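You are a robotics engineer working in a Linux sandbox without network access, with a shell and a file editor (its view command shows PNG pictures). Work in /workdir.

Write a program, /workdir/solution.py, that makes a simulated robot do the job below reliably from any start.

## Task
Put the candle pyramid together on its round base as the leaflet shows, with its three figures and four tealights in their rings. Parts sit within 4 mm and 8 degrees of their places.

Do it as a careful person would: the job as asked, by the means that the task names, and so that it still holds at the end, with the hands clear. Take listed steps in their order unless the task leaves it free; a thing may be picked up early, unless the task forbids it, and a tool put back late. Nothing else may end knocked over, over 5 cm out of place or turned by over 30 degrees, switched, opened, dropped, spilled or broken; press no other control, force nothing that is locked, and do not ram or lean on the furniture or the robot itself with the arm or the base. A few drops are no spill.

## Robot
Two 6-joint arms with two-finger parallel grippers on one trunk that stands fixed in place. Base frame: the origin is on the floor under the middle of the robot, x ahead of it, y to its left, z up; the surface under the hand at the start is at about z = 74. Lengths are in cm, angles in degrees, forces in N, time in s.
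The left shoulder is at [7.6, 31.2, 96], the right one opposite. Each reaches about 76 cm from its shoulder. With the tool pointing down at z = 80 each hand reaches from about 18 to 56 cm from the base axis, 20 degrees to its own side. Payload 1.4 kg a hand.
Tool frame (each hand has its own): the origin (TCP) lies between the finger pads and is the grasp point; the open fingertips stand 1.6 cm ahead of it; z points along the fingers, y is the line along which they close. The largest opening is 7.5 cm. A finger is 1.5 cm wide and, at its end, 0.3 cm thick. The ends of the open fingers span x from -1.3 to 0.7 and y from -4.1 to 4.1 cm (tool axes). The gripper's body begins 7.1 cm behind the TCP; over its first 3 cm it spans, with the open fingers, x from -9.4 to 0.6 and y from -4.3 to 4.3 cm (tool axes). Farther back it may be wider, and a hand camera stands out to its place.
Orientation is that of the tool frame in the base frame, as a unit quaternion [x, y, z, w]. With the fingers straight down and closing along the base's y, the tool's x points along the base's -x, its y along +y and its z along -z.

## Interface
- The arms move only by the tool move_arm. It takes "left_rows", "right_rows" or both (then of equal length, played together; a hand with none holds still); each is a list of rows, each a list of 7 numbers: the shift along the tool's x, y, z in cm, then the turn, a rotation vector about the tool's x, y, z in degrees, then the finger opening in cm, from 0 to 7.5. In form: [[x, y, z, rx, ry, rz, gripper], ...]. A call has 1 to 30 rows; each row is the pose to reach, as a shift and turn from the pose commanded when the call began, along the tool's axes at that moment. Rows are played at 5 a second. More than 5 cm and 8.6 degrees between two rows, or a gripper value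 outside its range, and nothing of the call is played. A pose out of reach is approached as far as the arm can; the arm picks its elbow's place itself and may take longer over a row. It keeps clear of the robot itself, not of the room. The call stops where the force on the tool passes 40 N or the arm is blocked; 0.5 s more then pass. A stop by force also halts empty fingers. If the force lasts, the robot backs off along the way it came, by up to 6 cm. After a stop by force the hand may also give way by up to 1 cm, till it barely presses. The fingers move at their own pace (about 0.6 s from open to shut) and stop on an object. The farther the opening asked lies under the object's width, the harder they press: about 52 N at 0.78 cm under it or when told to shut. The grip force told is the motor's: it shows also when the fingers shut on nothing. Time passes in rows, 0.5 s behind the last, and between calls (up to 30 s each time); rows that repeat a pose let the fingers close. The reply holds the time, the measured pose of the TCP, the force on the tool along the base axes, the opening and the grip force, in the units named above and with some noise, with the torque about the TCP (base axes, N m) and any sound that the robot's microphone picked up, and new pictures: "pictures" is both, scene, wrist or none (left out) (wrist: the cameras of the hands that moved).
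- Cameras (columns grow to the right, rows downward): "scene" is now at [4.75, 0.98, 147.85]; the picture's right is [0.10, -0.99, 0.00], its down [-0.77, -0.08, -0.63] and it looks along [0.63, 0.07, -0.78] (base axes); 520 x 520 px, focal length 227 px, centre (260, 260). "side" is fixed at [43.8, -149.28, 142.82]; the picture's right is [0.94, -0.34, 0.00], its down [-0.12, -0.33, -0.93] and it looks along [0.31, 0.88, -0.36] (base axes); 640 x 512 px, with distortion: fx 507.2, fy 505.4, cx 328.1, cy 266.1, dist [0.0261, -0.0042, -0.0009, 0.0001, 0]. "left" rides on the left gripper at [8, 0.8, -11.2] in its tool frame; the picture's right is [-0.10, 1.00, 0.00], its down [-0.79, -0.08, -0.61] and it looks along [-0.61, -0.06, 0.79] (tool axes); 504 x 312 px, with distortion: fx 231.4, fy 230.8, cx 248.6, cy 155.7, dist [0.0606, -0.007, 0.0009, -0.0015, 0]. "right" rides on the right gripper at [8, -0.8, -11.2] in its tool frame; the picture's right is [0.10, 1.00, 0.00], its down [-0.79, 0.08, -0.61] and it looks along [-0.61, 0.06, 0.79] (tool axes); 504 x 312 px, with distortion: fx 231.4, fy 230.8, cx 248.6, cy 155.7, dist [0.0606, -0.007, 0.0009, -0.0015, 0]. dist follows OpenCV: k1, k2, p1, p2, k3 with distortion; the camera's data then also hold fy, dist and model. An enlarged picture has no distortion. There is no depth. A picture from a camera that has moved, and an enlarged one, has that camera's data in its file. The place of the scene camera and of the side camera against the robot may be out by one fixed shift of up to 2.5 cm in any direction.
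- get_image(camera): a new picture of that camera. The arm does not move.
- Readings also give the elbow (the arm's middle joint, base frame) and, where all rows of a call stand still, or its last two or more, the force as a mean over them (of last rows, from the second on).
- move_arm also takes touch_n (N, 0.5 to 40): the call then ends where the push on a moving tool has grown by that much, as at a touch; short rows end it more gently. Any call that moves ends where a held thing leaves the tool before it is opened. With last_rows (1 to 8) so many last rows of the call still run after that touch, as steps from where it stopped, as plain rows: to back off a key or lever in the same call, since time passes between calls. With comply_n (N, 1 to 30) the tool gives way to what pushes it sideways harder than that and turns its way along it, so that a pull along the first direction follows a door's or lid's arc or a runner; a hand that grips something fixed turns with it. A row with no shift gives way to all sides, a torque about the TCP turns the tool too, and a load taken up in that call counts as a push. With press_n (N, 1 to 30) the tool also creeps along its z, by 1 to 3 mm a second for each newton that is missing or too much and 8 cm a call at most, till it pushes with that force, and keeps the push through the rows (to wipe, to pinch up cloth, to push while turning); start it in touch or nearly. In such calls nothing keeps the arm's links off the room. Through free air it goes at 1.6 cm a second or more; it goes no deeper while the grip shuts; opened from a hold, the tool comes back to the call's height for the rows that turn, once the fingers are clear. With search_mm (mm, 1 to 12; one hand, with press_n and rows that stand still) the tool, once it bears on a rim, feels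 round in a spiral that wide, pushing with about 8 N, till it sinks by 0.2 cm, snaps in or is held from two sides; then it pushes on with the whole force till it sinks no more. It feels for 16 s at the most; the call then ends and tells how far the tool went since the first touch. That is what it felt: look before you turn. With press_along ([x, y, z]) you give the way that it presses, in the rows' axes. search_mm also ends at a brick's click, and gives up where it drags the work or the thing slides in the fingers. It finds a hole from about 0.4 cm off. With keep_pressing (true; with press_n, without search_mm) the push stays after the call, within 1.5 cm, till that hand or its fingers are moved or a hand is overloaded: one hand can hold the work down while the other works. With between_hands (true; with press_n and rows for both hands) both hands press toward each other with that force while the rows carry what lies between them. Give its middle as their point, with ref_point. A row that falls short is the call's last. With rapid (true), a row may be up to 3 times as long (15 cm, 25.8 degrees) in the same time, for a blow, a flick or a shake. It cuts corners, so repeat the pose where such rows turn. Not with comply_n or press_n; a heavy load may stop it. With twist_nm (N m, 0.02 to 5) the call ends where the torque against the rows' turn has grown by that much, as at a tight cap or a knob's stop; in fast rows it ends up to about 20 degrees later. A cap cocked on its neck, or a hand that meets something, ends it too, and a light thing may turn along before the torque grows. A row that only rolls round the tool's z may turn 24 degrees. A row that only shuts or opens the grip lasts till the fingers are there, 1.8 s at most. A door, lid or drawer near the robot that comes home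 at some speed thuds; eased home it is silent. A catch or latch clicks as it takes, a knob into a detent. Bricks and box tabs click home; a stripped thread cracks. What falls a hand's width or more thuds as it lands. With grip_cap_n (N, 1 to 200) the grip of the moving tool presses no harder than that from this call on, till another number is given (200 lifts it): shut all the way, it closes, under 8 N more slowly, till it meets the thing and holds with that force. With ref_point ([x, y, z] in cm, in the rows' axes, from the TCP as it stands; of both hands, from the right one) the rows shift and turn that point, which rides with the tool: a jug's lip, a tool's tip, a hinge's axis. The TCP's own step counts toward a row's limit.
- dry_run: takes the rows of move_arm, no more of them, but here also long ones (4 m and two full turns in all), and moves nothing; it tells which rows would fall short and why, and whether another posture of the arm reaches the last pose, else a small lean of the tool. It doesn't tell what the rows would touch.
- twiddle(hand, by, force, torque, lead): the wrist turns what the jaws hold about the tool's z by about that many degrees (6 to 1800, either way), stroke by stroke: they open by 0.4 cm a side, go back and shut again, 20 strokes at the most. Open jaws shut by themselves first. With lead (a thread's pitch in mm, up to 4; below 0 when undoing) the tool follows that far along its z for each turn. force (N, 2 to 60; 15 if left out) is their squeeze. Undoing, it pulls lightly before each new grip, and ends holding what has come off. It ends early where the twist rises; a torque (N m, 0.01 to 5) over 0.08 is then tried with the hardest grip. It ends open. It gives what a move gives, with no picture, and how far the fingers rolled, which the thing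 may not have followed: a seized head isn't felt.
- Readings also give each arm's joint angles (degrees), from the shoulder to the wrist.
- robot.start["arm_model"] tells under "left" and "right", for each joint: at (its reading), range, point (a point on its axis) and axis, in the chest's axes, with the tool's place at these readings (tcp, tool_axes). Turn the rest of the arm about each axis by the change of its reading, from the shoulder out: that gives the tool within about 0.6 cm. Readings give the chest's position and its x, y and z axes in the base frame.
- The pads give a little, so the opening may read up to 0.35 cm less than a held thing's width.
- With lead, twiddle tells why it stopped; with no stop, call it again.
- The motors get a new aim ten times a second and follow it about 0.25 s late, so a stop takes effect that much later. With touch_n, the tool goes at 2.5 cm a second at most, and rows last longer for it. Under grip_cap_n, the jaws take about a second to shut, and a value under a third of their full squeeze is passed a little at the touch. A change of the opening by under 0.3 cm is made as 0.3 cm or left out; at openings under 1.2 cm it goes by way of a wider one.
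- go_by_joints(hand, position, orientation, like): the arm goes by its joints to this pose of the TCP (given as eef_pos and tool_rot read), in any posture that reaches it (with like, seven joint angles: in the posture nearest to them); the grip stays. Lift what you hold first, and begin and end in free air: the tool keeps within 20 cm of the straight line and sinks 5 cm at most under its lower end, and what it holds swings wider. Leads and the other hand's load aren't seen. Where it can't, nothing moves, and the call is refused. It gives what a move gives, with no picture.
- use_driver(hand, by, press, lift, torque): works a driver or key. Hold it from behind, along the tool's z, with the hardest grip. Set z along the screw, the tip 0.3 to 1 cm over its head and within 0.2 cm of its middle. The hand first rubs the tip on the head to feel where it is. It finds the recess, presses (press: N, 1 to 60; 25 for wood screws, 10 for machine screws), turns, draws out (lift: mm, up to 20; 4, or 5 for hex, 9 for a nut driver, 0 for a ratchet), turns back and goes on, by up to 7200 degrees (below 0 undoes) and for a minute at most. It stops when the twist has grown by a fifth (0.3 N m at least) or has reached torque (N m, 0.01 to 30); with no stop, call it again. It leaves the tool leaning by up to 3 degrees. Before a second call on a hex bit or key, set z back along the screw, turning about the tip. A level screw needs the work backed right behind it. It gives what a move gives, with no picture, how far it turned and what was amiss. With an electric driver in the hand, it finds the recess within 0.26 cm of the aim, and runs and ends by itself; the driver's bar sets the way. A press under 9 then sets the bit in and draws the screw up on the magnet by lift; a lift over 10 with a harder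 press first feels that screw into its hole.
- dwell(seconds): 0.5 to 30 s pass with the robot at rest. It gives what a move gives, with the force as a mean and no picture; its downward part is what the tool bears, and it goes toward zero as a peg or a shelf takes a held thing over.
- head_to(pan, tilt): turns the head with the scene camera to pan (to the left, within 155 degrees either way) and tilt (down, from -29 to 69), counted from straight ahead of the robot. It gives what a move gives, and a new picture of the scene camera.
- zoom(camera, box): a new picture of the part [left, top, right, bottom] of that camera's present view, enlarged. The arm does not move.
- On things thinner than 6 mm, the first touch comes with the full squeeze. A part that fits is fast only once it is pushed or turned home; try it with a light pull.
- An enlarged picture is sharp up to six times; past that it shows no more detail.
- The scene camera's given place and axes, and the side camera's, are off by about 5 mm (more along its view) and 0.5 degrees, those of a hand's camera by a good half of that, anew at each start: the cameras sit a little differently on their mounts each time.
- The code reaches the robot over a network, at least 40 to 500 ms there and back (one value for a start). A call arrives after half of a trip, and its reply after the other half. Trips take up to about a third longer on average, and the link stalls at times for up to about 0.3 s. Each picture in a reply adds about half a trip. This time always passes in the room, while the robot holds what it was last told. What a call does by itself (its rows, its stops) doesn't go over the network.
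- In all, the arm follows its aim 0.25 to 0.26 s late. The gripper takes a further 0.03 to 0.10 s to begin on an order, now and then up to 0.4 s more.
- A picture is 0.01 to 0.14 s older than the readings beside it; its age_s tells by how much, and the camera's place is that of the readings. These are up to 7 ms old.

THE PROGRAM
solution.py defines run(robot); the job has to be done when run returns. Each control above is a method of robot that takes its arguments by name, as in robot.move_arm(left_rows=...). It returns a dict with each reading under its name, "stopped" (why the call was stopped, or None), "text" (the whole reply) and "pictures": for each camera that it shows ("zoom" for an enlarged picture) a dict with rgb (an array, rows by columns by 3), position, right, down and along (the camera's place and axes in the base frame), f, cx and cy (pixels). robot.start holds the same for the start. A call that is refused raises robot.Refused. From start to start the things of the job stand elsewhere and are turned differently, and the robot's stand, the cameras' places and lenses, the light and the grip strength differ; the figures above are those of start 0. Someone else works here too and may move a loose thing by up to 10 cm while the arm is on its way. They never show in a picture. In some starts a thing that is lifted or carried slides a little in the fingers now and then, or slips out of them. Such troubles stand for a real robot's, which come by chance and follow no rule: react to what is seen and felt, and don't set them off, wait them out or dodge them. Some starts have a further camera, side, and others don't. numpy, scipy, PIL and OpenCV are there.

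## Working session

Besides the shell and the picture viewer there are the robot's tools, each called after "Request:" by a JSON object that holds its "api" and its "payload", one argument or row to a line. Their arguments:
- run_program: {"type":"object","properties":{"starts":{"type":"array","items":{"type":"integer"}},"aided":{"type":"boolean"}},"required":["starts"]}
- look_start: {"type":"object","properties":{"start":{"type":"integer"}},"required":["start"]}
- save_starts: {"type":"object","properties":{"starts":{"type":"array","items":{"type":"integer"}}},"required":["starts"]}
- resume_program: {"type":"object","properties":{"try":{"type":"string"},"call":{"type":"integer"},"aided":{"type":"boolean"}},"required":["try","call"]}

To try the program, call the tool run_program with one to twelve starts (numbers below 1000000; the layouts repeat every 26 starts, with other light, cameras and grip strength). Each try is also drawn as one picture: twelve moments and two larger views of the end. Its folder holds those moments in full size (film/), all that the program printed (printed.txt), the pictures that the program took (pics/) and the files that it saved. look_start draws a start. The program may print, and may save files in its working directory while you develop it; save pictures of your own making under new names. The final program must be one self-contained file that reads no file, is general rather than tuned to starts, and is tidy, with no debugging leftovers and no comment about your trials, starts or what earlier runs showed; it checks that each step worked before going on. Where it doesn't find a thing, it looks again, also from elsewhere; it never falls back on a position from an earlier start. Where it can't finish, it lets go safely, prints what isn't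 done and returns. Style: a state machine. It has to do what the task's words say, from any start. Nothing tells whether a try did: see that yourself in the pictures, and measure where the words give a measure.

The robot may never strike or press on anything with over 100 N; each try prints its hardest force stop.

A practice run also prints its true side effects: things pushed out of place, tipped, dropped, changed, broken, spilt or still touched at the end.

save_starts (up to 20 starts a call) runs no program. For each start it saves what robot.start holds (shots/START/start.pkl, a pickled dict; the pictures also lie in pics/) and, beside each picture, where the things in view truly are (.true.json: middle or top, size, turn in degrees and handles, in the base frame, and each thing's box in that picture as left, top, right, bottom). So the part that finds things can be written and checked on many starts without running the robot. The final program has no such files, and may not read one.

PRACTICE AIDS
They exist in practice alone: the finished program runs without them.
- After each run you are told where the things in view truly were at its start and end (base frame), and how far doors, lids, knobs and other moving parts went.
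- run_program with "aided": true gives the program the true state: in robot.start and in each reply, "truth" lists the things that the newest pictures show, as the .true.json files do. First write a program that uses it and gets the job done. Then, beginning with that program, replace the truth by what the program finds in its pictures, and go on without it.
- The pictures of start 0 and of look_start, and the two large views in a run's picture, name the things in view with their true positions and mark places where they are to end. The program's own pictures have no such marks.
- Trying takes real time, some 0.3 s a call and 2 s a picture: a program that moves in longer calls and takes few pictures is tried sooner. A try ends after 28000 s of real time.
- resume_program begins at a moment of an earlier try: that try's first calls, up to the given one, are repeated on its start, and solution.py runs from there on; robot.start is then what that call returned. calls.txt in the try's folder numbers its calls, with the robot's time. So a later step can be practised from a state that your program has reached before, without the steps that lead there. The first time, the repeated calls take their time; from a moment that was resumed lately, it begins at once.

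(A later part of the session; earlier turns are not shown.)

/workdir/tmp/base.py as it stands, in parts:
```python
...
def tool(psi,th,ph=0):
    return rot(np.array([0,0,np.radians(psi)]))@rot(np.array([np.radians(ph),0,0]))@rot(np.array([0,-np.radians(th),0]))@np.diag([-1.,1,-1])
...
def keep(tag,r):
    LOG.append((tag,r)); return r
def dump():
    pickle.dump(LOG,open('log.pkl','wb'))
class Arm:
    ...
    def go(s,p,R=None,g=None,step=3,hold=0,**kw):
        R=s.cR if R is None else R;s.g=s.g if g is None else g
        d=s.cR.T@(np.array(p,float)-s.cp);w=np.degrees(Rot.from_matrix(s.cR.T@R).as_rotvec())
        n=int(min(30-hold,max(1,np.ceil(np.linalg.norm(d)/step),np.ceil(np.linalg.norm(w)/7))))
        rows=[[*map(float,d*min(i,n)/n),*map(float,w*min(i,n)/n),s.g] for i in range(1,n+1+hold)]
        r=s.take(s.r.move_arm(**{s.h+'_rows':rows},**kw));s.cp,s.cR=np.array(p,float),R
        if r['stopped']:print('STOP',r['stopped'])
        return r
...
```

```bash
cd /workdir && cat tmp/geo.py tmp/dev.py tmp/base.py mont.py; cat tmp/G.json
```

```text
exec(open('/workdir/tmp/dev.py').read())
G=dict(top=1.6,edge=.3,ring_at=5.87,ring_o=2.35,ring_i=2.05,ring_h=.5,ring_c=.12,sock_at=7.7,sock_r=1.15,sock_h=1.2,boss_r=1.25,boss_h=1.4,hole=.42,cham=.12,bhole=.4,bcham=.12,
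 felt=.6,hp_r=1.1,hp_h=1.1,hs_r=1.2,hs_h=1.3,sup=4.5,sup_l=2.,
 s_r=.38,s_c0=1.2,s_c1=1.7,s_tip=.18,s_tl=.4,
 p_t=.37,p_1=1.0,p_2=1.6,p_3=1.9,p_4=2.4,p_5=7.2,p_6=7.7,p_7=8.,p_8=8.7,p_r=.77,p_n=.63,p_c=.85,p_tc=.1,
 t_h=.6,t_hub=.85,t_hole=.44,t_at=3.5,t_o=1.4,t_i=1.12,t_rh=.5,
 f_r=.95,f_h=1.4,f_r1=1.05,f_z2=2.5,f_r2=.85,f_n2=.6,f_z3=3.6,f_r3=.6,f_n3=.42,
 n_r=.9,n_z=2.2,n_hr=.62,n_hz=3.5,n_brim=.7,n_bz=4.1,n_hat=.45,n_sz=2.95,n_sr=.68,
 c_h=1.6,c_w=1.4,c_i=1.83,
 w_r=1.15,w_1=2.6,w_2=3.0,w_k=.85,w_3=4.8,w_t=.45,w_z=1.9,w_p=28.,w_i=.3,w_o=1.55,
 b_at=7.7,b_r=.5,b_r0=.5)
def rect(a,b): return [(-a,-b),(a,-b),(a,b),(-a,b)]
def build(name,g):
    g=type('G',(),g)
    if name=='base':
        top=g.top
        s=Shape().turned([(0,0),(11,0),(11,top-g.edge),(11-.3*g.edge,top-.3*g.edge),(11-g.edge,top),(0,top)],pitch=.5)
        s.creases=s.creases[s.creases[:,2]<.1]
        for a in(-1,1):
            for b in(-1,1):
                s.turned([(g.ring_i,top),(g.ring_o,top),(g.ring_o,top+g.ring_h),(g.ring_i+g.ring_c,top+g.ring_h),(g.ring_i,top+g.ring_h-g.ring_c),(g.ring_i,top)],BRASS,(a*g.ring_at,b*g.ring_at))
            h=top+g.sock_h;s.turned([(0,top),(g.sock_r,top),(g.sock_r,h),(g.hole+g.cham,h),(g.hole,h-g.cham),(g.hole,top+.1),(0,top+.1)],RED,(0,a*g.sock_at))
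        h=top+g.boss_h;s.turned([(0,top),(g.boss_r,top),(g.boss_r,h),(g.bhole+g.bcham,h),(g.bhole,h-g.bcham),(g.bhole,top+.1),(0,top+.1)],BRASS)
    if name in('board','pboard'):
        s=Shape(.2).slab(rect(14.25,10.5),.97,pitch=.5);s.creases=s.creases[s.creases[:,2]>.1]
        s.slab(rect(14.25-g.felt,10.5-g.felt),.03,GREEN,pose([0,0,.97]),pitch=.3)
        if name=='pboard':
            for x,r,h in((-6.5,g.hp_r,g.hp_h),(-.5,g.hp_r,g.hp_h),(5.5,g.hs_r,g.hs_h)):
                s.turned([(0,1),(r,1),(r,1+h),(.45,1+h),(.45,1),(0,1)],PLAIN,(x,-8))
    if name=='spindle':
        s=Shape().turned([(0,0),(g.s_r-.1,0),(g.s_r,.1),(g.s_r,g.s_c0,BRASS),(1.2,g.s_c0,BRASS),(1.2,g.s_c1,BRASS),(g.s_r,g.s_c1),(g.s_r,13.3-g.s_tl),(g.s_tip,13.3),(0,13.3)])
    if name=='pillar':
        s=Shape().turned([(0,0),(g.p_t-.1,0),(g.p_t,.1),(g.p_t,g.p_1),(g.p_c,g.p_1),(g.p_c,g.p_2),(g.p_n,g.p_3),(g.p_r,g.p_4),(g.p_r,g.p_5),(g.p_n,g.p_6),(g.p_c,g.p_7),(g.p_c,g.p_8),(g.p_t,g.p_8),(g.p_t,9.7-g.p_tc),(g.p_t-g.p_tc,9.7),(0,9.7)])
    if name=='table':
        s=Shape().turned([(g.t_hole,0,LIGHT),(5.2,0,LIGHT),(5.2,g.t_h,LIGHT),(g.t_hub,g.t_h),(g.t_hub,3.4),(g.t_hole,3.4),(g.t_hole,0,LIGHT)])
        for a in (60,180,300):
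            s.turned([(g.t_i,g.t_h),(g.t_o,g.t_h),(g.t_o,g.t_h+g.t_rh),(g.t_i,g.t_h+g.t_rh),(g.t_i,g.t_h)],PLAIN,(spin(a)@[g.t_at,0,0])[:2])
    if name=='fir':
        s=Shape().turned([(0,0,PLAIN),(g.f_r,0,PLAIN),(g.f_r,g.f_h),(g.f_r1,g.f_h),(g.f_n2,g.f_z2),(g.f_r2,g.f_z2),(g.f_n3,g.f_z3),(g.f_r3,g.f_z3),(0.02,5.2)],GREEN)
    if name=='snow':
        b=[(g.n_r*np.cos(a),g.n_z+g.n_r*np.sin(a),LIGHT) for a in np.radians([-55,-35,-15,5,25,45])]
        h=[(g.n_hr*np.cos(a),g.n_hz+g.n_hr*np.sin(a),LIGHT) for a in np.radians([-30,-10,10,30,50])]
        s=Shape().turned([(0,0),(g.f_r,0),(g.f_r,g.f_h)]+b+[(g.n_sr,g.n_sz-.1,RED),(g.n_sr,g.n_sz+.1,RED)]+h+[(.35,g.n_bz,DARK),(g.n_brim,g.n_bz,DARK),(g.n_brim,g.n_bz+.12,DARK),(g.n_hat,g.n_bz+.12,DARK),(g.n_hat,5.2,DARK),(0,5.2)])
    if name=='tea':
        s=Shape().turned([(0,0),(1.9,0),(1.9,g.c_h),(g.c_i,g.c_h,RED),(g.c_i,g.c_w,RED),(0,g.c_w)])
    if name=='fan':
        s=Shape().turned([(0,0),(g.w_r,0),(g.w_r,g.w_1),(g.w_k,g.w_2),(g.w_k,g.w_3),(g.w_t,5.3),(0,5.3)],RED)
        for a in range(0,360,45):
            s.slab([(1.1,-g.w_i),(7.7,-g.w_o),(7.7,g.w_o),(1.1,g.w_i)],.2,PLAIN,pose([0,0,g.w_z],spin(a)@rot([np.radians(g.w_p),0,0]))@pose([0,0,-.1]))
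    if name=='beam':
        s=Shape().slab(rect(1.2,9),.9,RED);t=s.triangles
        for y,r in((-g.b_at,g.b_r),(0,g.b_r0),(g.b_at,g.b_r)):s.turned([(r+.01,.901),(r,.901),(r,0)],PLAIN,(0,y))
    return s
OBJ=[('base',[51.5,7,74],0),('board',[54.5,-18,74],0),('pboard',[54.5,32,74],0),('spindle',[60,24,75.1],0),('pillar',[54,24,75.1],0),('pillar',[48,24,75.1],0),('beam',[66.3,32,75.8],0),('table',[55.7,36.5,75],0),
('snow',[43.3,34.5,75],0),('fir',[43.3,29,75],0),('fir',[35.5,39.4,74],0),('fan',[61.5,-25.6,75],34),('tea',[43,-10.8,75],0),('tea',[44,-20,75],0),('tea',[53.7,-10.5,75],0),('tea',[46.3,-32.2,74],0)]
def fingers(gap):
    s=Shape()
    for k in(-1,1):
        y=k*gap/2
        pts=np.array([[.1,y,1.6],[-.7,y,1.6],[.1,y+k*.3,1.6],[-.7,y+k*.3,1.6],[.7,y,0],[.7,y+k*.8,0],[-.6,y,-7.1],[-8,y,-7.1],[-.6,y+k*3,-7.1],[-8,y+k*3,-7.1]])
        from scipy.spatial import ConvexHull
        s.triangles=np.vstack([s.triangles,pts[ConvexHull(pts).simplices]])
    s.slab([(-9.4,-7),(.6,-7),(.6,7),(-9.4,7)],5,frame=pose([0,0,-12.1]),edges=False)
    return s
MOUNT={h:pose([8,k*.8,-11.2],orthogonal(np.array([[-k*.1,1,0],[-.79,-k*.08,-.61],[-.61,-k*.06,.79]]).T)) for h,k in(('left',1),('right',-1))}
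import sys,glob,pickle,json,time
sys.path.insert(0,'/workdir')
from mont import mont
for f in sorted(glob.glob('/workdir/src/[a-x]_*.py')):
    exec(compile(open(f).read(),f,'exec'))
np.set_printoptions(precision=2,suppress=True,linewidth=200)
def pics(run):
    return [(tag,k,p,r) for tag,r in pickle.load(open(glob.glob(f'/workdir/runs/{run}*/log.pkl')[0],'rb')) for k,p in r.get('pictures',{}).items()]
def draw(view,sights,x,scale=2,base=None):
    im=base if base is not None else cv2.resize(np.clip(view.rgb,0,255).astype(np.uint8)[...,::-1],None,fx=scale,fy=scale,interpolation=cv2.INTER_CUBIC)
    im=np.ascontiguousarray(im)
    for s in sights:
        s.sample(x);s.search(4)
        if not len(s.points):continue
        g,t=s.match(x,1.0)
        for p,tt in zip(s.pixels,t):
            q=np.rint((p+.5)*scale-.5).astype(int);cv2.circle(im,tuple(map(int,q)),0 if scale<2 else 1,(255,255,0) if tt>.5 else (255,0,255),-1)
    return im
import numpy as np,pickle
from scipy.spatial.transform import Rotation as Rot
def rot(v):
    a=np.linalg.norm(v)
    if a<1e-12: return np.eye(3)
    x,y,z=v/a;K=np.array([[0,-z,y],[z,0,-x],[-y,x,0]])
    return np.eye(3)+np.sin(a)*K+(1-np.cos(a))*K@K
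class Kin:
    def __init__(s,m,chest):
        k=[0,1,3,4,5,6]
        s.at=np.radians(m['at'])[k];s.rng=np.radians(m['range'])[k]
        s.pt=np.array(m['point'])[k]+chest;s.ax=np.array(m['axis'])[k];s.ax/=np.linalg.norm(s.ax,axis=1)[:,None]
        s.tcp=np.array(m['tcp'])+chest;U,_,V=np.linalg.svd(np.array(m['tool_axes']).T);s.R=U@V
    def fk(s,q):
        R=np.eye(3);t=np.zeros(3);P=[];A=[]
        for i in range(6):
            P.append(R@s.pt[i]+t);A.append(R@s.ax[i])
            Q=rot(s.ax[i]*(q[i]-s.at[i]));t=t+R@(s.pt[i]-Q@s.pt[i]);R=R@Q
        p=R@s.tcp+t;P=np.array(P);A=np.array(A)
        return p,R@s.R,np.vstack([np.cross(A,p-P).T,A.T]),P
    def ik(s,p,R,q=None):
        q=s.at.copy() if q is None else q.copy()
        for i in range(60):
            a,B,J,_=s.fk(q)
            e=np.r_[p-a,20*Rot.from_matrix(R@B.T).as_rotvec()];J[3:]*=20
            if np.linalg.norm(e)<.01:break
            d=np.linalg.solve(J.T@J+.5*np.eye(6),J.T@e);d*=min(1,.4/np.abs(d).max())
            q=np.clip(q+d,s.rng[:,0],s.rng[:,1])
        return q,np.linalg.norm(e)
def tool(psi,th,ph=0):
    return rot(np.array([0,0,np.radians(psi)]))@rot(np.array([np.radians(ph),0,0]))@rot(np.array([0,-np.radians(th),0]))@np.diag([-1.,1,-1])
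import time,os
np.set_printoptions(precision=2,suppress=True,linewidth=200)
LOG=[]
def keep(tag,r):
    LOG.append((tag,r)); return r
def dump():
    pickle.dump(LOG,open('log.pkl','wb'))
class Arm:
    def __init__(s,robot,h):
        s.r=robot;s.h=h;s.take(robot.start);s.cp,s.cR=s.p.copy(),s.R.copy();s.g=7.5
        s.k=Kin(robot.start['arm_model'][h],np.array([0,0,96.]))
    def take(s,r):
        s.last=r;s.p=np.array(r[s.h+'_eef_pos']);s.R=Rot.from_quat(r[s.h+'_tool_rot']).as_matrix();s.q=np.radians(r[s.h+'_joint angles'])[[0,1,3,4,5,6]]
        return r
    def go(s,p,R=None,g=None,step=3,hold=0,**kw):
        R=s.cR if R is None else R;s.g=s.g if g is None else g
        d=s.cR.T@(np.array(p,float)-s.cp);w=np.degrees(Rot.from_matrix(s.cR.T@R).as_rotvec())
        n=int(min(30-hold,max(1,np.ceil(np.linalg.norm(d)/step),np.ceil(np.linalg.norm(w)/7))))
        rows=[[*map(float,d*min(i,n)/n),*map(float,w*min(i,n)/n),s.g] for i in range(1,n+1+hold)]
        r=s.take(s.r.move_arm(**{s.h+'_rows':rows},**kw));s.cp,s.cR=np.array(p,float),R
        if r['stopped']:print('STOP',r['stopped'])
        return r
    def err(s):
        return np.r_[s.p-s.cp,np.degrees(Rot.from_matrix(s.R@s.cR.T).as_rotvec())]
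def zoom_on(robot,cam,pic,p,rad,tag):
    c=np.array([pic['right'],pic['down'],pic['along']])@(np.array(p)-pic['position'])
    u=pic['f']*c[:2]/c[2];u=u*(1+.06*(u@u)/pic['f']**2*(cam!='scene'))+[pic['cx'],pic['cy']]
    h=max(26,pic['f']*(rad/c[2]+.03));w=h*(504/312 if cam!='scene' else 1)
    try: keep(tag,robot.zoom(camera=cam,box=[float(u[0]-w),float(u[1]-h),float(u[0]+w),float(u[1]+h)]))
    except robot.Refused as e: print('refused',tag,u,e)
import sys,cv2,numpy as np
def mont(files,out,cols,scale=1.0):
    ims=[cv2.imread(f) if isinstance(f,str) else f for f in files]
    ims=[cv2.resize(i,None,fx=scale,fy=scale,interpolation=cv2.INTER_CUBIC if scale>1 else cv2.INTER_AREA) for i in ims]
    h=max(i.shape[0] for i in ims);w=max(i.shape[1] for i in ims)
    rows=(len(ims)+cols-1)//cols
    M=np.zeros((rows*h,cols*w,3),np.uint8)
    for k,i in enumerate(ims):
        M[k//cols*h:k//cols*h+i.shape[0],k%cols*w:k%cols*w+i.shape[1]]=i
    cv2.imwrite(out,M)
if __name__=='__main__':
    mont(sys.argv[4:],sys.argv[1],int(sys.argv[2]),float(sys.argv[3]))
{"top": 1.7733416654651617, "edge": 0.4512607014596292, "ring_at": 5.794964915469062, "ring_o": 2.2722495287857365, "ring_i": 1.9564700144412206, "ring_h": 0.5950039291898133, "ring_c": 0.09506391866215781, "sock_at": 7.592451177418528, "sock_r": 1.1934660915769175, "sock_h": 1.2026868574216782, "boss_r": 1.2920481199814515, "boss_h": 1.2011125773381612, "hole": 0.4212319987743287, "cham": 0.11436083647290314, "bhole": 0.4210658909918741, "bcham": 0.12132062788255145, "felt": 0.597689659868136, "hp_r": 1.2031770199502476, "hp_h": 1.1778041413323888, "hs_r": 1.2007345674882672, "hs_h": 1.2091010331212635, "sup": 4.5, "sup_l": 2.0, "s_r": 0.3937143718536638, "s_c0": 1.105569676646593, "s_c1": 1.6532456206583663, "s_tip": 0.20422327207183066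, "s_tl": 0.2847263248682991, "p_t": 0.3939716238549579, "p_1": 1.0000017473742675, "p_2": 1.701294974955035, "p_3": 2.0007708896975123, "p_4": 2.5589456063373204, "p_5": 7.15091264019716, "p_6": 7.6893557073187395, "p_7": 8.009928347717558, "p_8": 8.604979988675348, "p_r": 0.7992239376352661, "p_n": 0.6763224184123323, "p_c": 0.8947731176881457, "p_tc": 0.10707567261169784, "t_h": 0.6829720249738324, "t_hub": 0.8878541236077876, "t_hole": 0.4437633442170144, "t_at": 3.5054516235309356, "t_o": 1.3557705053766538, "t_i": 1.0665557772568668, "t_rh": 0.46896944550388814, "f_r": 1.003770471099661, "f_h": 1.528357625945234, "f_r1": 1.0337356411005238, "f_z2": 2.7258102447370964, "f_r2": 0.8334392776754768, "f_n2": 0.5542941784745135, "f_z3": 3.845399386694708, "f_r3": 0.5952429858593226, "f_n3": 0.37555124825897157, "n_r": 0.990174489925145, "n_z": 2.397266114514405, "n_hr": 0.7220496714339574, "n_hz": 3.7668575040296743, "n_brim": 0.7128640213133969, "n_bz": 4.282283977387389, "n_hat": 0.43863319344208457, "n_sz": 3.233245800138498, "n_sr": 0.734122708035632, "c_h": 1.6006724294380126, "c_w": 1.6032488665616351, "c_i": 1.840247713290848, "w_r": 1.2884597751068971, "w_1": 2.6021501139499104, "w_2": 3.0087541338304393, "w_k": 0.8833410836606904, "w_3": 4.786325125357201, "w_t": 0.49454344087522645, "w_z": 1.71697478355359, "w_p": 28.026587560896, "w_i": 0.2813488117683001, "w_o": 1.555309448148132, "b_at": 7.614569117038226, "b_r": 0.4700494412061601, "b_r0": 0.487726558670393}
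```

```bash
cd /workdir && ls start0/pics shots/3 shots/3/pics && python3 -c "
import json
d=json.load(open('shots/3/pics/000_scene.true.json'))
print(json.dumps(d)[:4000])
print(open('shots/3/pics/000_scene.json').read())
" ; python3 - <<'E'
import pickle
s=pickle.load(open('/workdir/shots/3/start.pkl','rb'))
print(s.keys()); print(s['text'][:1500]); print({k:list(v.keys()) for k,v in s['pictures'].items()})
E
```

```text
shots/3:
pics
start.pkl

shots/3/pics:
000_left.json
000_left.png
000_left.true.json
000_right.json
000_right.png
000_right.true.json
000_scene.json
000_scene.png
000_scene.true.json
000_side.json
000_side.png
000_side.true.json

start0/pics:
000_left.json
000_left.png
000_right.json
000_right.png
000_scene.json
000_scene.png
000_side.json
000_side.png
{"time_s": 0.0, "things": [{"name": "round pyramid base", "centre": [51.5, -3.0, 75.5], "size": [22.0, 22.0, 3.0], "yaw": -90.0, "tilt": 0, "foot_top_z": [74.0, 77.0], "box": [235, 266, 294, 319]}, {"name": "pyramid spindle", "centre": [60.0, 14.0, 81.7], "size": [2.4, 2.4, 13.3], "yaw": -90.0, "tilt": 0, "foot_top_z": [75.1, 88.4], "box": [215, 248, 224, 272]}, {"name": "turned pyramid pillar", "centre": [54.0, 14.0, 79.9], "size": [1.7, 1.7, 9.7], "yaw": -90.0, "tilt": 0, "foot_top_z": [75.1, 84.8], "box": [214, 268, 222, 285]}, {"name": "turned pyramid pillar", "centre": [48.0, 14.0, 79.9], "size": [1.7, 1.7, 9.7], "yaw": -90.0, "tilt": 0, "foot_top_z": [75.1, 84.8], "box": [211, 282, 220, 299]}, {"name": "red cross beam", "centre": [66.3, 22.0, 76.2], "size": [18.0, 2.4, 0.9], "yaw": -90.0, "tilt": 0, "foot_top_z": [75.8, 76.7], "box": [180, 254, 225, 260]}, {"name": "white pyramid turntable", "centre": [55.7, 26.5, 76.7], "size": [10.4, 10.4, 3.4], "yaw": -90.0, "tilt": 0, "foot_top_z": [75.0, 78.4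], "box": [173, 269, 201, 292]}, {"name": "turned snowman figure", "centre": [45.7, 20.6, 77.6], "size": [2.0, 2.0, 5.2], "yaw": 21.0, "tilt": 0, "foot_top_z": [75.0, 80.2], "box": [194, 295, 201, 306]}, {"name": "turned fir figure", "centre": [44.1, 33.7, 76.6], "size": [2.1, 2.1, 5.2], "yaw": -110.0, "tilt": 0, "foot_top_z": [74.0, 79.2], "box": [156, 302, 164, 312]}, {"name": "turned fir figure", "centre": [52.9, 18.5, 77.6], "size": [2.1, 2.1, 5.2], "yaw": 39.0, "tilt": 0, "foot_top_z": [75.0, 80.2], "box": [204, 279, 210, 289]}, {"name": "wooden fan wheel", "centre": [62.3, -28.8, 77.6], "size": [15.6, 15.6, 5.3], "yaw": 93.0, "tilt": 0, "foot_top_z": [75.0, 80.3], "box": [312, 249, 325, 260]}, {"name": "red pyramid tealight", "centre": [43.0, -20.8, 75.8], "size": [3.8, 3.8, 1.7], "yaw": -90.0, "tilt": 0, "foot_top_z": [75.0, 76.7], "box": [311, 304, 323, 316]}, {"name": "red pyramid tealight", "centre": [47.2, -30.1, 75.8], "size": [3.8, 3.8, 1.7], "yaw": 1.0, "tilt": 0, "foot_top_z": [75.0, 76.7]}, {"name": "red pyramid tealight", "centre": [43.3, -41.2, 74.8], "size": [3.8, 3.8, 1.7], "yaw": -180.0, "tilt": 0, "foot_top_z": [74.0, 75.7], "box": [368, 304, 381, 316]}, {"name": "red pyramid tealight", "centre": [50.0, -20.8, 75.8], "size": [3.8, 3.8, 1.7], "yaw": -90.0, "tilt": 0, "foot_top_z": [75.0, 76.7], "box": [309, 287, 314, 298]}, {"name": "fan wheel board", "centre": [54.5, -28.0, 75.2], "size": [21.0, 28.5, 2.4], "yaw": -90.0, "tilt": 0, "foot_top_z": [74.0, 76.4], "box": [299, 255, 369, 320]}, {"name": "pillar board", "centre": [54.5, 22.0, 75.2], "size": [21.0, 28.5, 2.4], "yaw": -90.0, "tilt": 0, "foot_top_z": [74.0, 76.4], "box": [161, 255, 230, 319]}]}
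{"position": [4.89, 0.02, 147.97], "right": [0.0017, -1.0, 0.0], "down": [-0.7701, -0.0013, -0.6379], "along": [0.6379, 0.0011, -0.7701], "f": 229.1, "cx": 260.0, "cy": 260.0, "age_s": 0.022}
dict_keys(['stopped', 'text', 'clock', 'left_eef_pos', 'left_tool_rot', 'left_force', 'left_ft_torque', 'left_finger_gap', 'left_grasp_force', 'left_joint angles', 'left_elbow', 'right_eef_pos', 'right_tool_rot', 'right_force', 'right_ft_torque', 'right_finger_gap', 'right_grasp_force', 'right_joint angles', 'right_elbow', 'chest position', 'chest axes', 'head pan, tilt', 'pictures', 'arm_model'])
clock: 0.0
left_eef_pos: [28.08, 43.4, 95.79]
left_tool_rot: [-0.002, 1.0, 0.009, -0.002]
left_force: [-0.5, 0.6, -0.3]
left_ft_torque: [0.04, 0.04, -0.01]
left_finger_gap: 7.51
left_grasp_force: 0.0
left_joint angles: [-26.3, 5.4, 0.0, 104.1, 70.3, 91.0, -26.1]
left_elbow: [9.99, 31.99, 122.29]
right_eef_pos: [29.47, -15.76, 99.93]
right_tool_rot: [0.001, 1.0, 0.003, 0.0]
right_force: [-0.4, 0.2, -1.0]
right_ft_torque: [-0.02, 0.0, -0.02]
right_finger_gap: 7.51
right_grasp_force: 0.0
right_joint angles: [26.9, 8.8, 0.0, 90.6, 80.3, 89.6, 27.0]
right_elbow: [11.4, -27.32, 122.08]
chest position: [-0.0, -0.01, 96.01]
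chest axes: [[1.0, -0.0004, 0.0], [0.0004, 1.0, 0.0], [0.0, 0.0, 1.0]]
head pan, tilt: [0.1, 50.4]
{'scene': ['position', 'right', 'down', 'along', 'f', 'cx', 'cy', 'age_s', 'rgb'], 'right': ['position', 'right', 'down', 'along', 'f', 'cx', 'cy', 'fy', 'dist', 'model', 'age_s', 'rgb'], 'left': ['position', 'right', 'down', 'along', 'f', 'cx', 'cy', 'fy', 'dist', 'model', 'age_s', 'rgb'], 'side': ['position', 'right', 'down', 'along', 'f', 'cx', 'cy', 'fy', 'dist', 'model', 'age_s', 'rgb']}
```

View /workdir/start0/pics/000_scene.png

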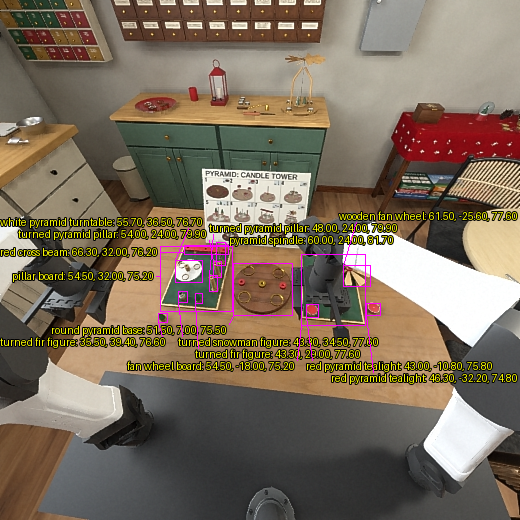

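View /workdir/start0/pics/000_side.png

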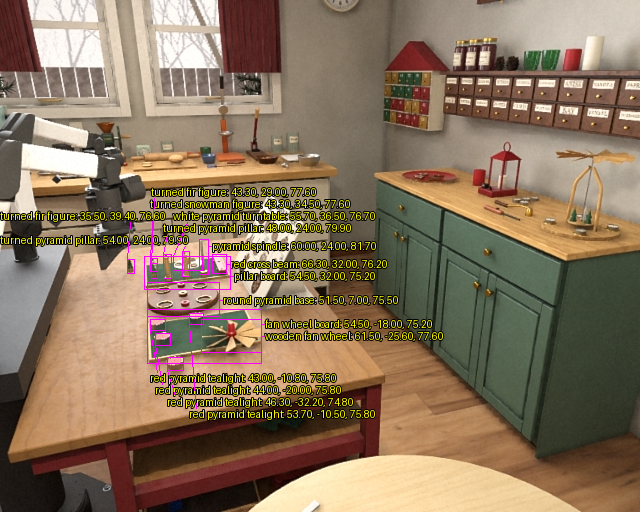

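```bash
cd /workdir && for r in runs/00[2-6]*; do echo $r; ls $r/pics | grep png | tr '\n' ' '; echo; done; python3 - <<'E'
import json,glob
for s in range(13):
    d=json.load(open(f'/workdir/shots/{s}/pics/000_scene.true.json'))
    print(s,' | '.join(f"{t['name'].split()[-1][:5] if 'figure' not in t['name'] else t['name'].split()[1][:4]} {t['centre'][0]:.0f},{t['centre'][1]:.0f}"+(f" t{t['tilt']}" if t['tilt'] else '') for t in d['things'] if t['name'].split()[-1] not in('pillar','spindle','board','beam')))
E
```

```text
runs/002_start0
000_left.png 000_right.png 000_scene.png 000_side.png 001_zoom.png 002_zoom.png 003_zoom.png 004_zoom.png 005_zoom.png 006_zoom.png 007_zoom.png 008_zoom.png 
runs/003_start0
000_left.png 000_right.png 000_scene.png 000_side.png 002_scene.png 003_zoom.png 004_zoom.png 005_zoom.png 006_left.png 007_left.png 009_left.png 010_left.png 011_left.png 013_left.png 014_left.png 015_zoom.png 016_zoom.png 
runs/004_start0
000_left.png 000_right.png 000_scene.png 000_side.png 002_right.png 003_zoom.png 004_zoom.png 008_right.png 009_zoom.png 010_zoom.png 012_right.png 013_zoom.png 016_right.png 017_zoom.png 018_zoom.png 019_zoom.png 024_left.png 025_zoom.png 026_zoom.png 027_zoom.png 029_left.png 030_zoom.png 032_zoom.png 033_zoom.png 036_left.png 037_zoom.png 038_zoom.png 039_zoom.png 042_left.png 043_zoom.png 044_zoom.png 049_left.png 053_left.png 055_right.png 057_zoom.png 058_zoom.png 061_right.png 073_left.png 077_left.png 079_right.png 081_zoom.png 092_left.png 096_left.png 099_right.png 100_zoom.png 111_right.png 115_right.png 118_left.png 119_zoom.png 121_left.png 122_zoom.png 
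runs/005_start0
000_left.png 000_right.png 000_scene.png 000_side.png 005_left.png 007_left.png 009_left.png 012_left.png 014_left.png 016_left.png 018_left.png 021_left.png 023_left.png 025_left.png 028_left.png 030_left.png 032_left.png 034_left.png 037_left.png 039_left.png 041_left.png 044_left.png 046_left.png 048_left.png 050_left.png 053_left.png 055_left.png 059_left.png 062_left.png 065_left.png 068_left.png 071_left.png 074_left.png 
runs/006_start0
000_left.png 000_right.png 000_scene.png 000_side.png 005_zoom.png 008_zoom.png 012_zoom.png 014_left.png 017_left.png 019_left.png 022_left.png 024_left.png 031_left.png 032_left.png 033_left.png 033_scene.png 034_left.png 034_scene.png 036_left.png 036_scene.png 039_left.png 039_scene.png 
0 base 52,7 | turnt 56,36 | snow 43,34 | fir 36,39 | fir 43,29 | wheel 62,-26 | teali 43,-11 | teali 44,-20 | teali 46,-32 | teali 54,-10
1 base 53,8 | turnt 56,36 | snow 48,34 | fir 38,35 | fir 49,28 | wheel 64,-26 | teali 59,-10 | teali 43,-18 | teali 46,-34 | teali 50,-11
2 base 52,12 | turnt 56,42 | snow 50,33 | fir 47,49 | fir 48,43 | wheel 60,-14 | teali 43,-6 | teali 43,-13 | teali 39,-20 t19 | teali 50,-6
3 base 52,-3 | turnt 56,26 | snow 46,21 | fir 44,34 | fir 53,18 | wheel 62,-29 | teali 43,-21 | teali 47,-30 | teali 43,-41 | teali 50,-21
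4 base 52,-3 | turnt 56,25 | snow 44,22 | fir 33,23 | fir 46,18 | wheel 60,-30 | teali 43,-21 | teali 43,-28 | teali 39,-38 t24 | teali 50,-21
5 base 52,7 | turnt 56,37 | snow 48,36 | fir 50,48 | fir 44,25 | wheel 61,-18 t1 | teali 43,-11 | teali 43,-18 | teali 46,-30 t21 | teali 50,-11
6 base 53,3 | turnt 56,32 | snow 44,30 | fir 39,31 | fir 47,25 | wheel 60,-24 | teali 43,-16 | teali 43,-23 | teali 44,-35 t17 | teali 50,-16
7 base 52,-3 | turnt 56,26 | snow 46,29 | fir 47,34 | fir 48,19 | wheel 60,-30 | teali 43,-21 | teali 43,-28 | teali 46,-35 | teali 50,-21
8 base 52,3 | turnt 56,30 | snow 47,33 | fir 35,39 | fir 51,22 | wheel 60,-24 | teali 43,-16 | teali 43,-23 | teali 39,-32 t27 | teali 50,-16
9 base 54,8 | turnt 56,36 | snow 44,30 | fir 49,46 | fir 44,25 | wheel 60,-20 | teali 43,-11 | teali 43,-18 | teali 42,-32 | teali 50,-11
10 base 52,2 | turnt 56,32 | snow 47,35 | fir 40,43 | fir 47,26 | wheel 60,-24 | teali 43,-16 | teali 43,-23 | teali 49,-36 | teali 50,-16
11 base 52,-3 | turnt 52,24 | snow 44,27 | fir 41,39 | fir 43,21 | wheel 60,-30 | teali 43,-21 | teali 43,-28 | teali 48,-35 | teali 50,-21
12 base 53,-2 | turnt 56,26 | snow 44,16 | fir 44,38 t101 | fir 50,18 | wheel 63,-28 | teali 43,-21 | teali 43,-28 | teali 43,-41 | teali 50,-21
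```

```bash
cd /workdir && python3 mont.py tmp/a.png 3 0.75 runs/002_start0/pics/00[1-6]_zoom.png && python3 mont.py tmp/b.png 3 0.9 runs/004_start0/pics/{053_left,055_right,057_zoom,077_left,079_right,096_left,099_right,115_right,118_left}.png
```

```text
(no output)
```

View /workdir/tmp/a.png

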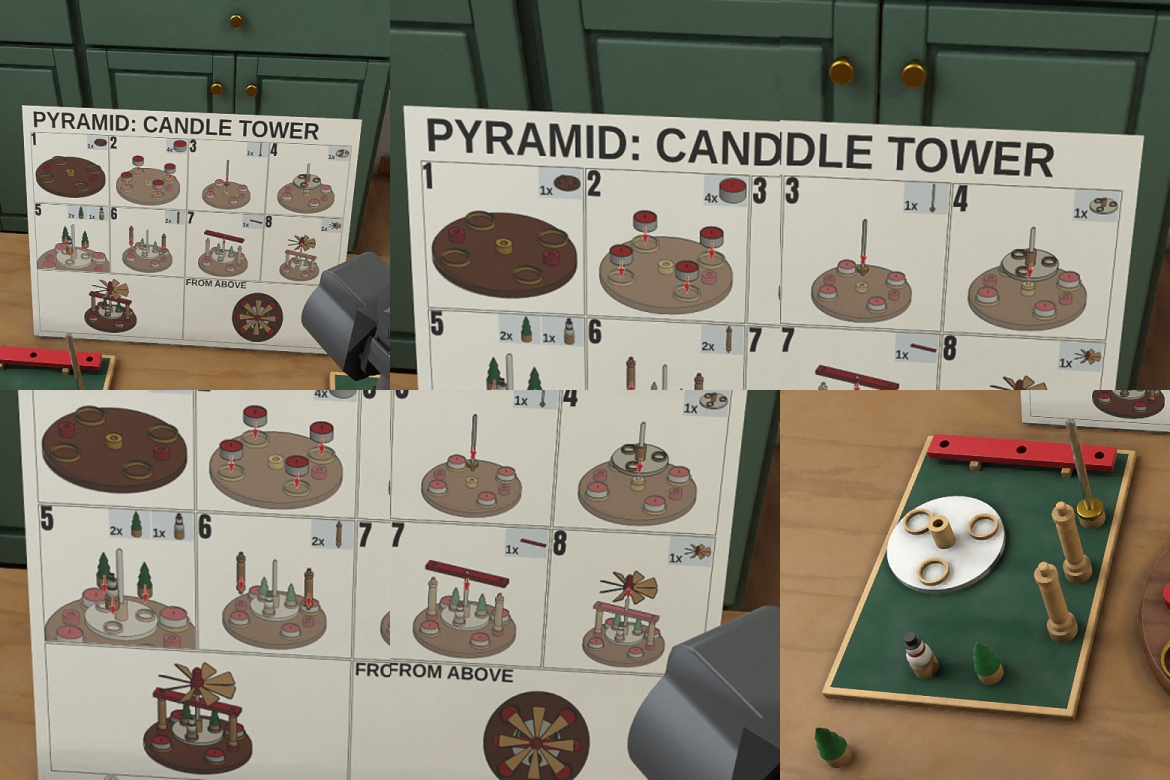

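View /workdir/tmp/b.png

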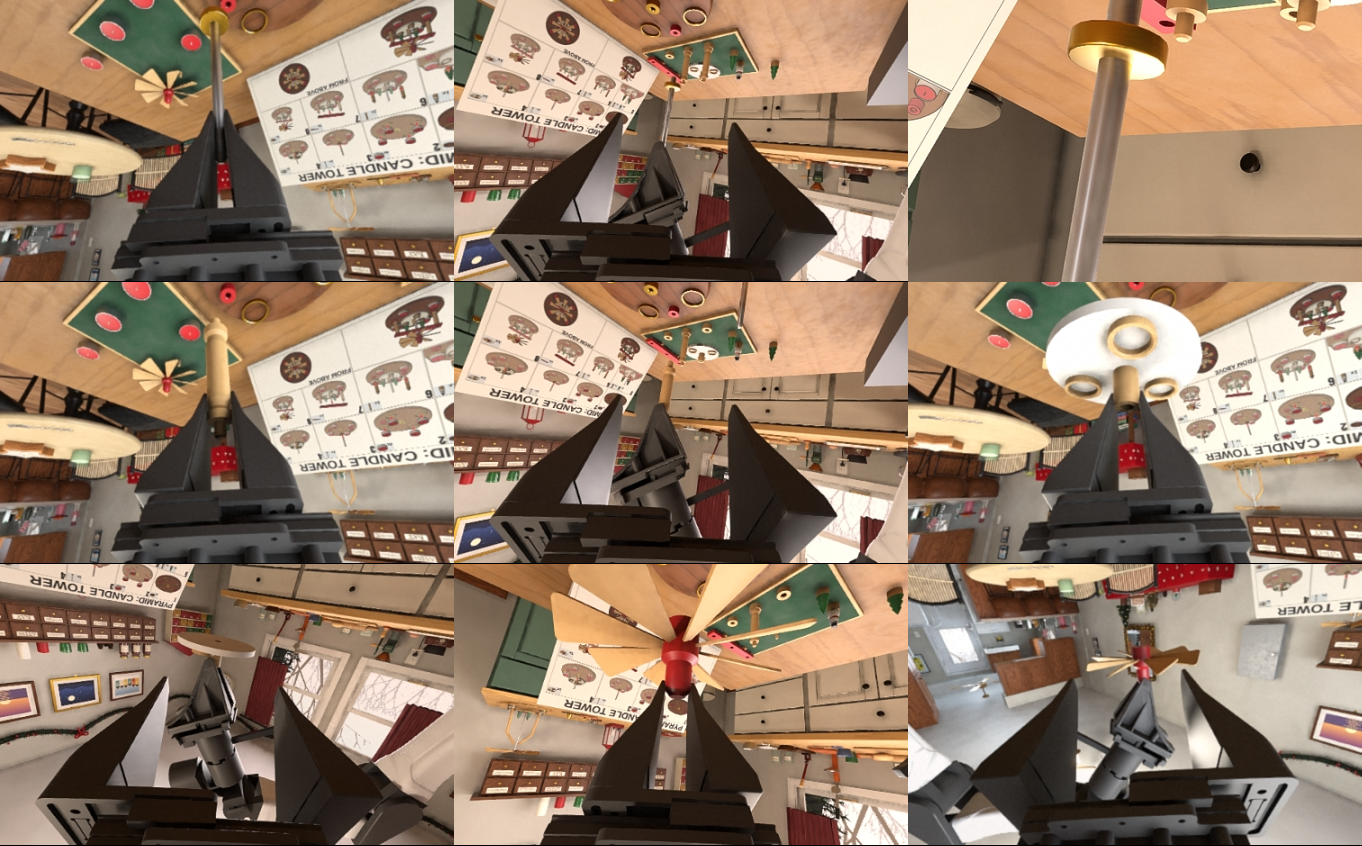

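```bash
cd /workdir && cat tmp/base.py > solution.py && cat >> solution.py <<'E'
def run(robot):
    L,R=Arm(robot,'left'),Arm(robot,'right')
    keep('start',robot.start)
    L.go([20,52,100],tool(0,0),step=4);R.go([20,-52,100],tool(0,0),step=4)
    r=keep('head',robot.head_to(pan=0,tilt=57))
    y0=[t for t in r['truth'] if 'base' in t['name']][0]['centre'][1]
    for k in range(3):
        keep('tile',robot.zoom(camera='scene',box=[55+130*k,190,185+130*k,320]))
    for A,s in((L,1),(R,-1)):
        keep('open',A.go(A.cp,g=7.5,hold=2,pictures='wrist'))
        keep('openz',robot.zoom(camera=A.h,box=[165,100,333,204]))
        keep('narrow',A.go(A.cp,g=2.,hold=4,pictures='wrist'))
        keep('narrowz',robot.zoom(camera=A.h,box=[165,100,333,204]))
        keep('board',A.go([36,y0+25*s,96],tool(0,15),g=7.5,pictures='wrist'))
        keep('base',A.go([45,y0+4*s,93],tool(-25*s,30),pictures='wrist'))
        keep('base',A.go([50,y0+12*s,94],tool(-65*s,30),pictures='wrist'))
        A.go([20,52*s,100],tool(0,0),step=4)
    dump()
E
echo ok
```

```text
ok
```

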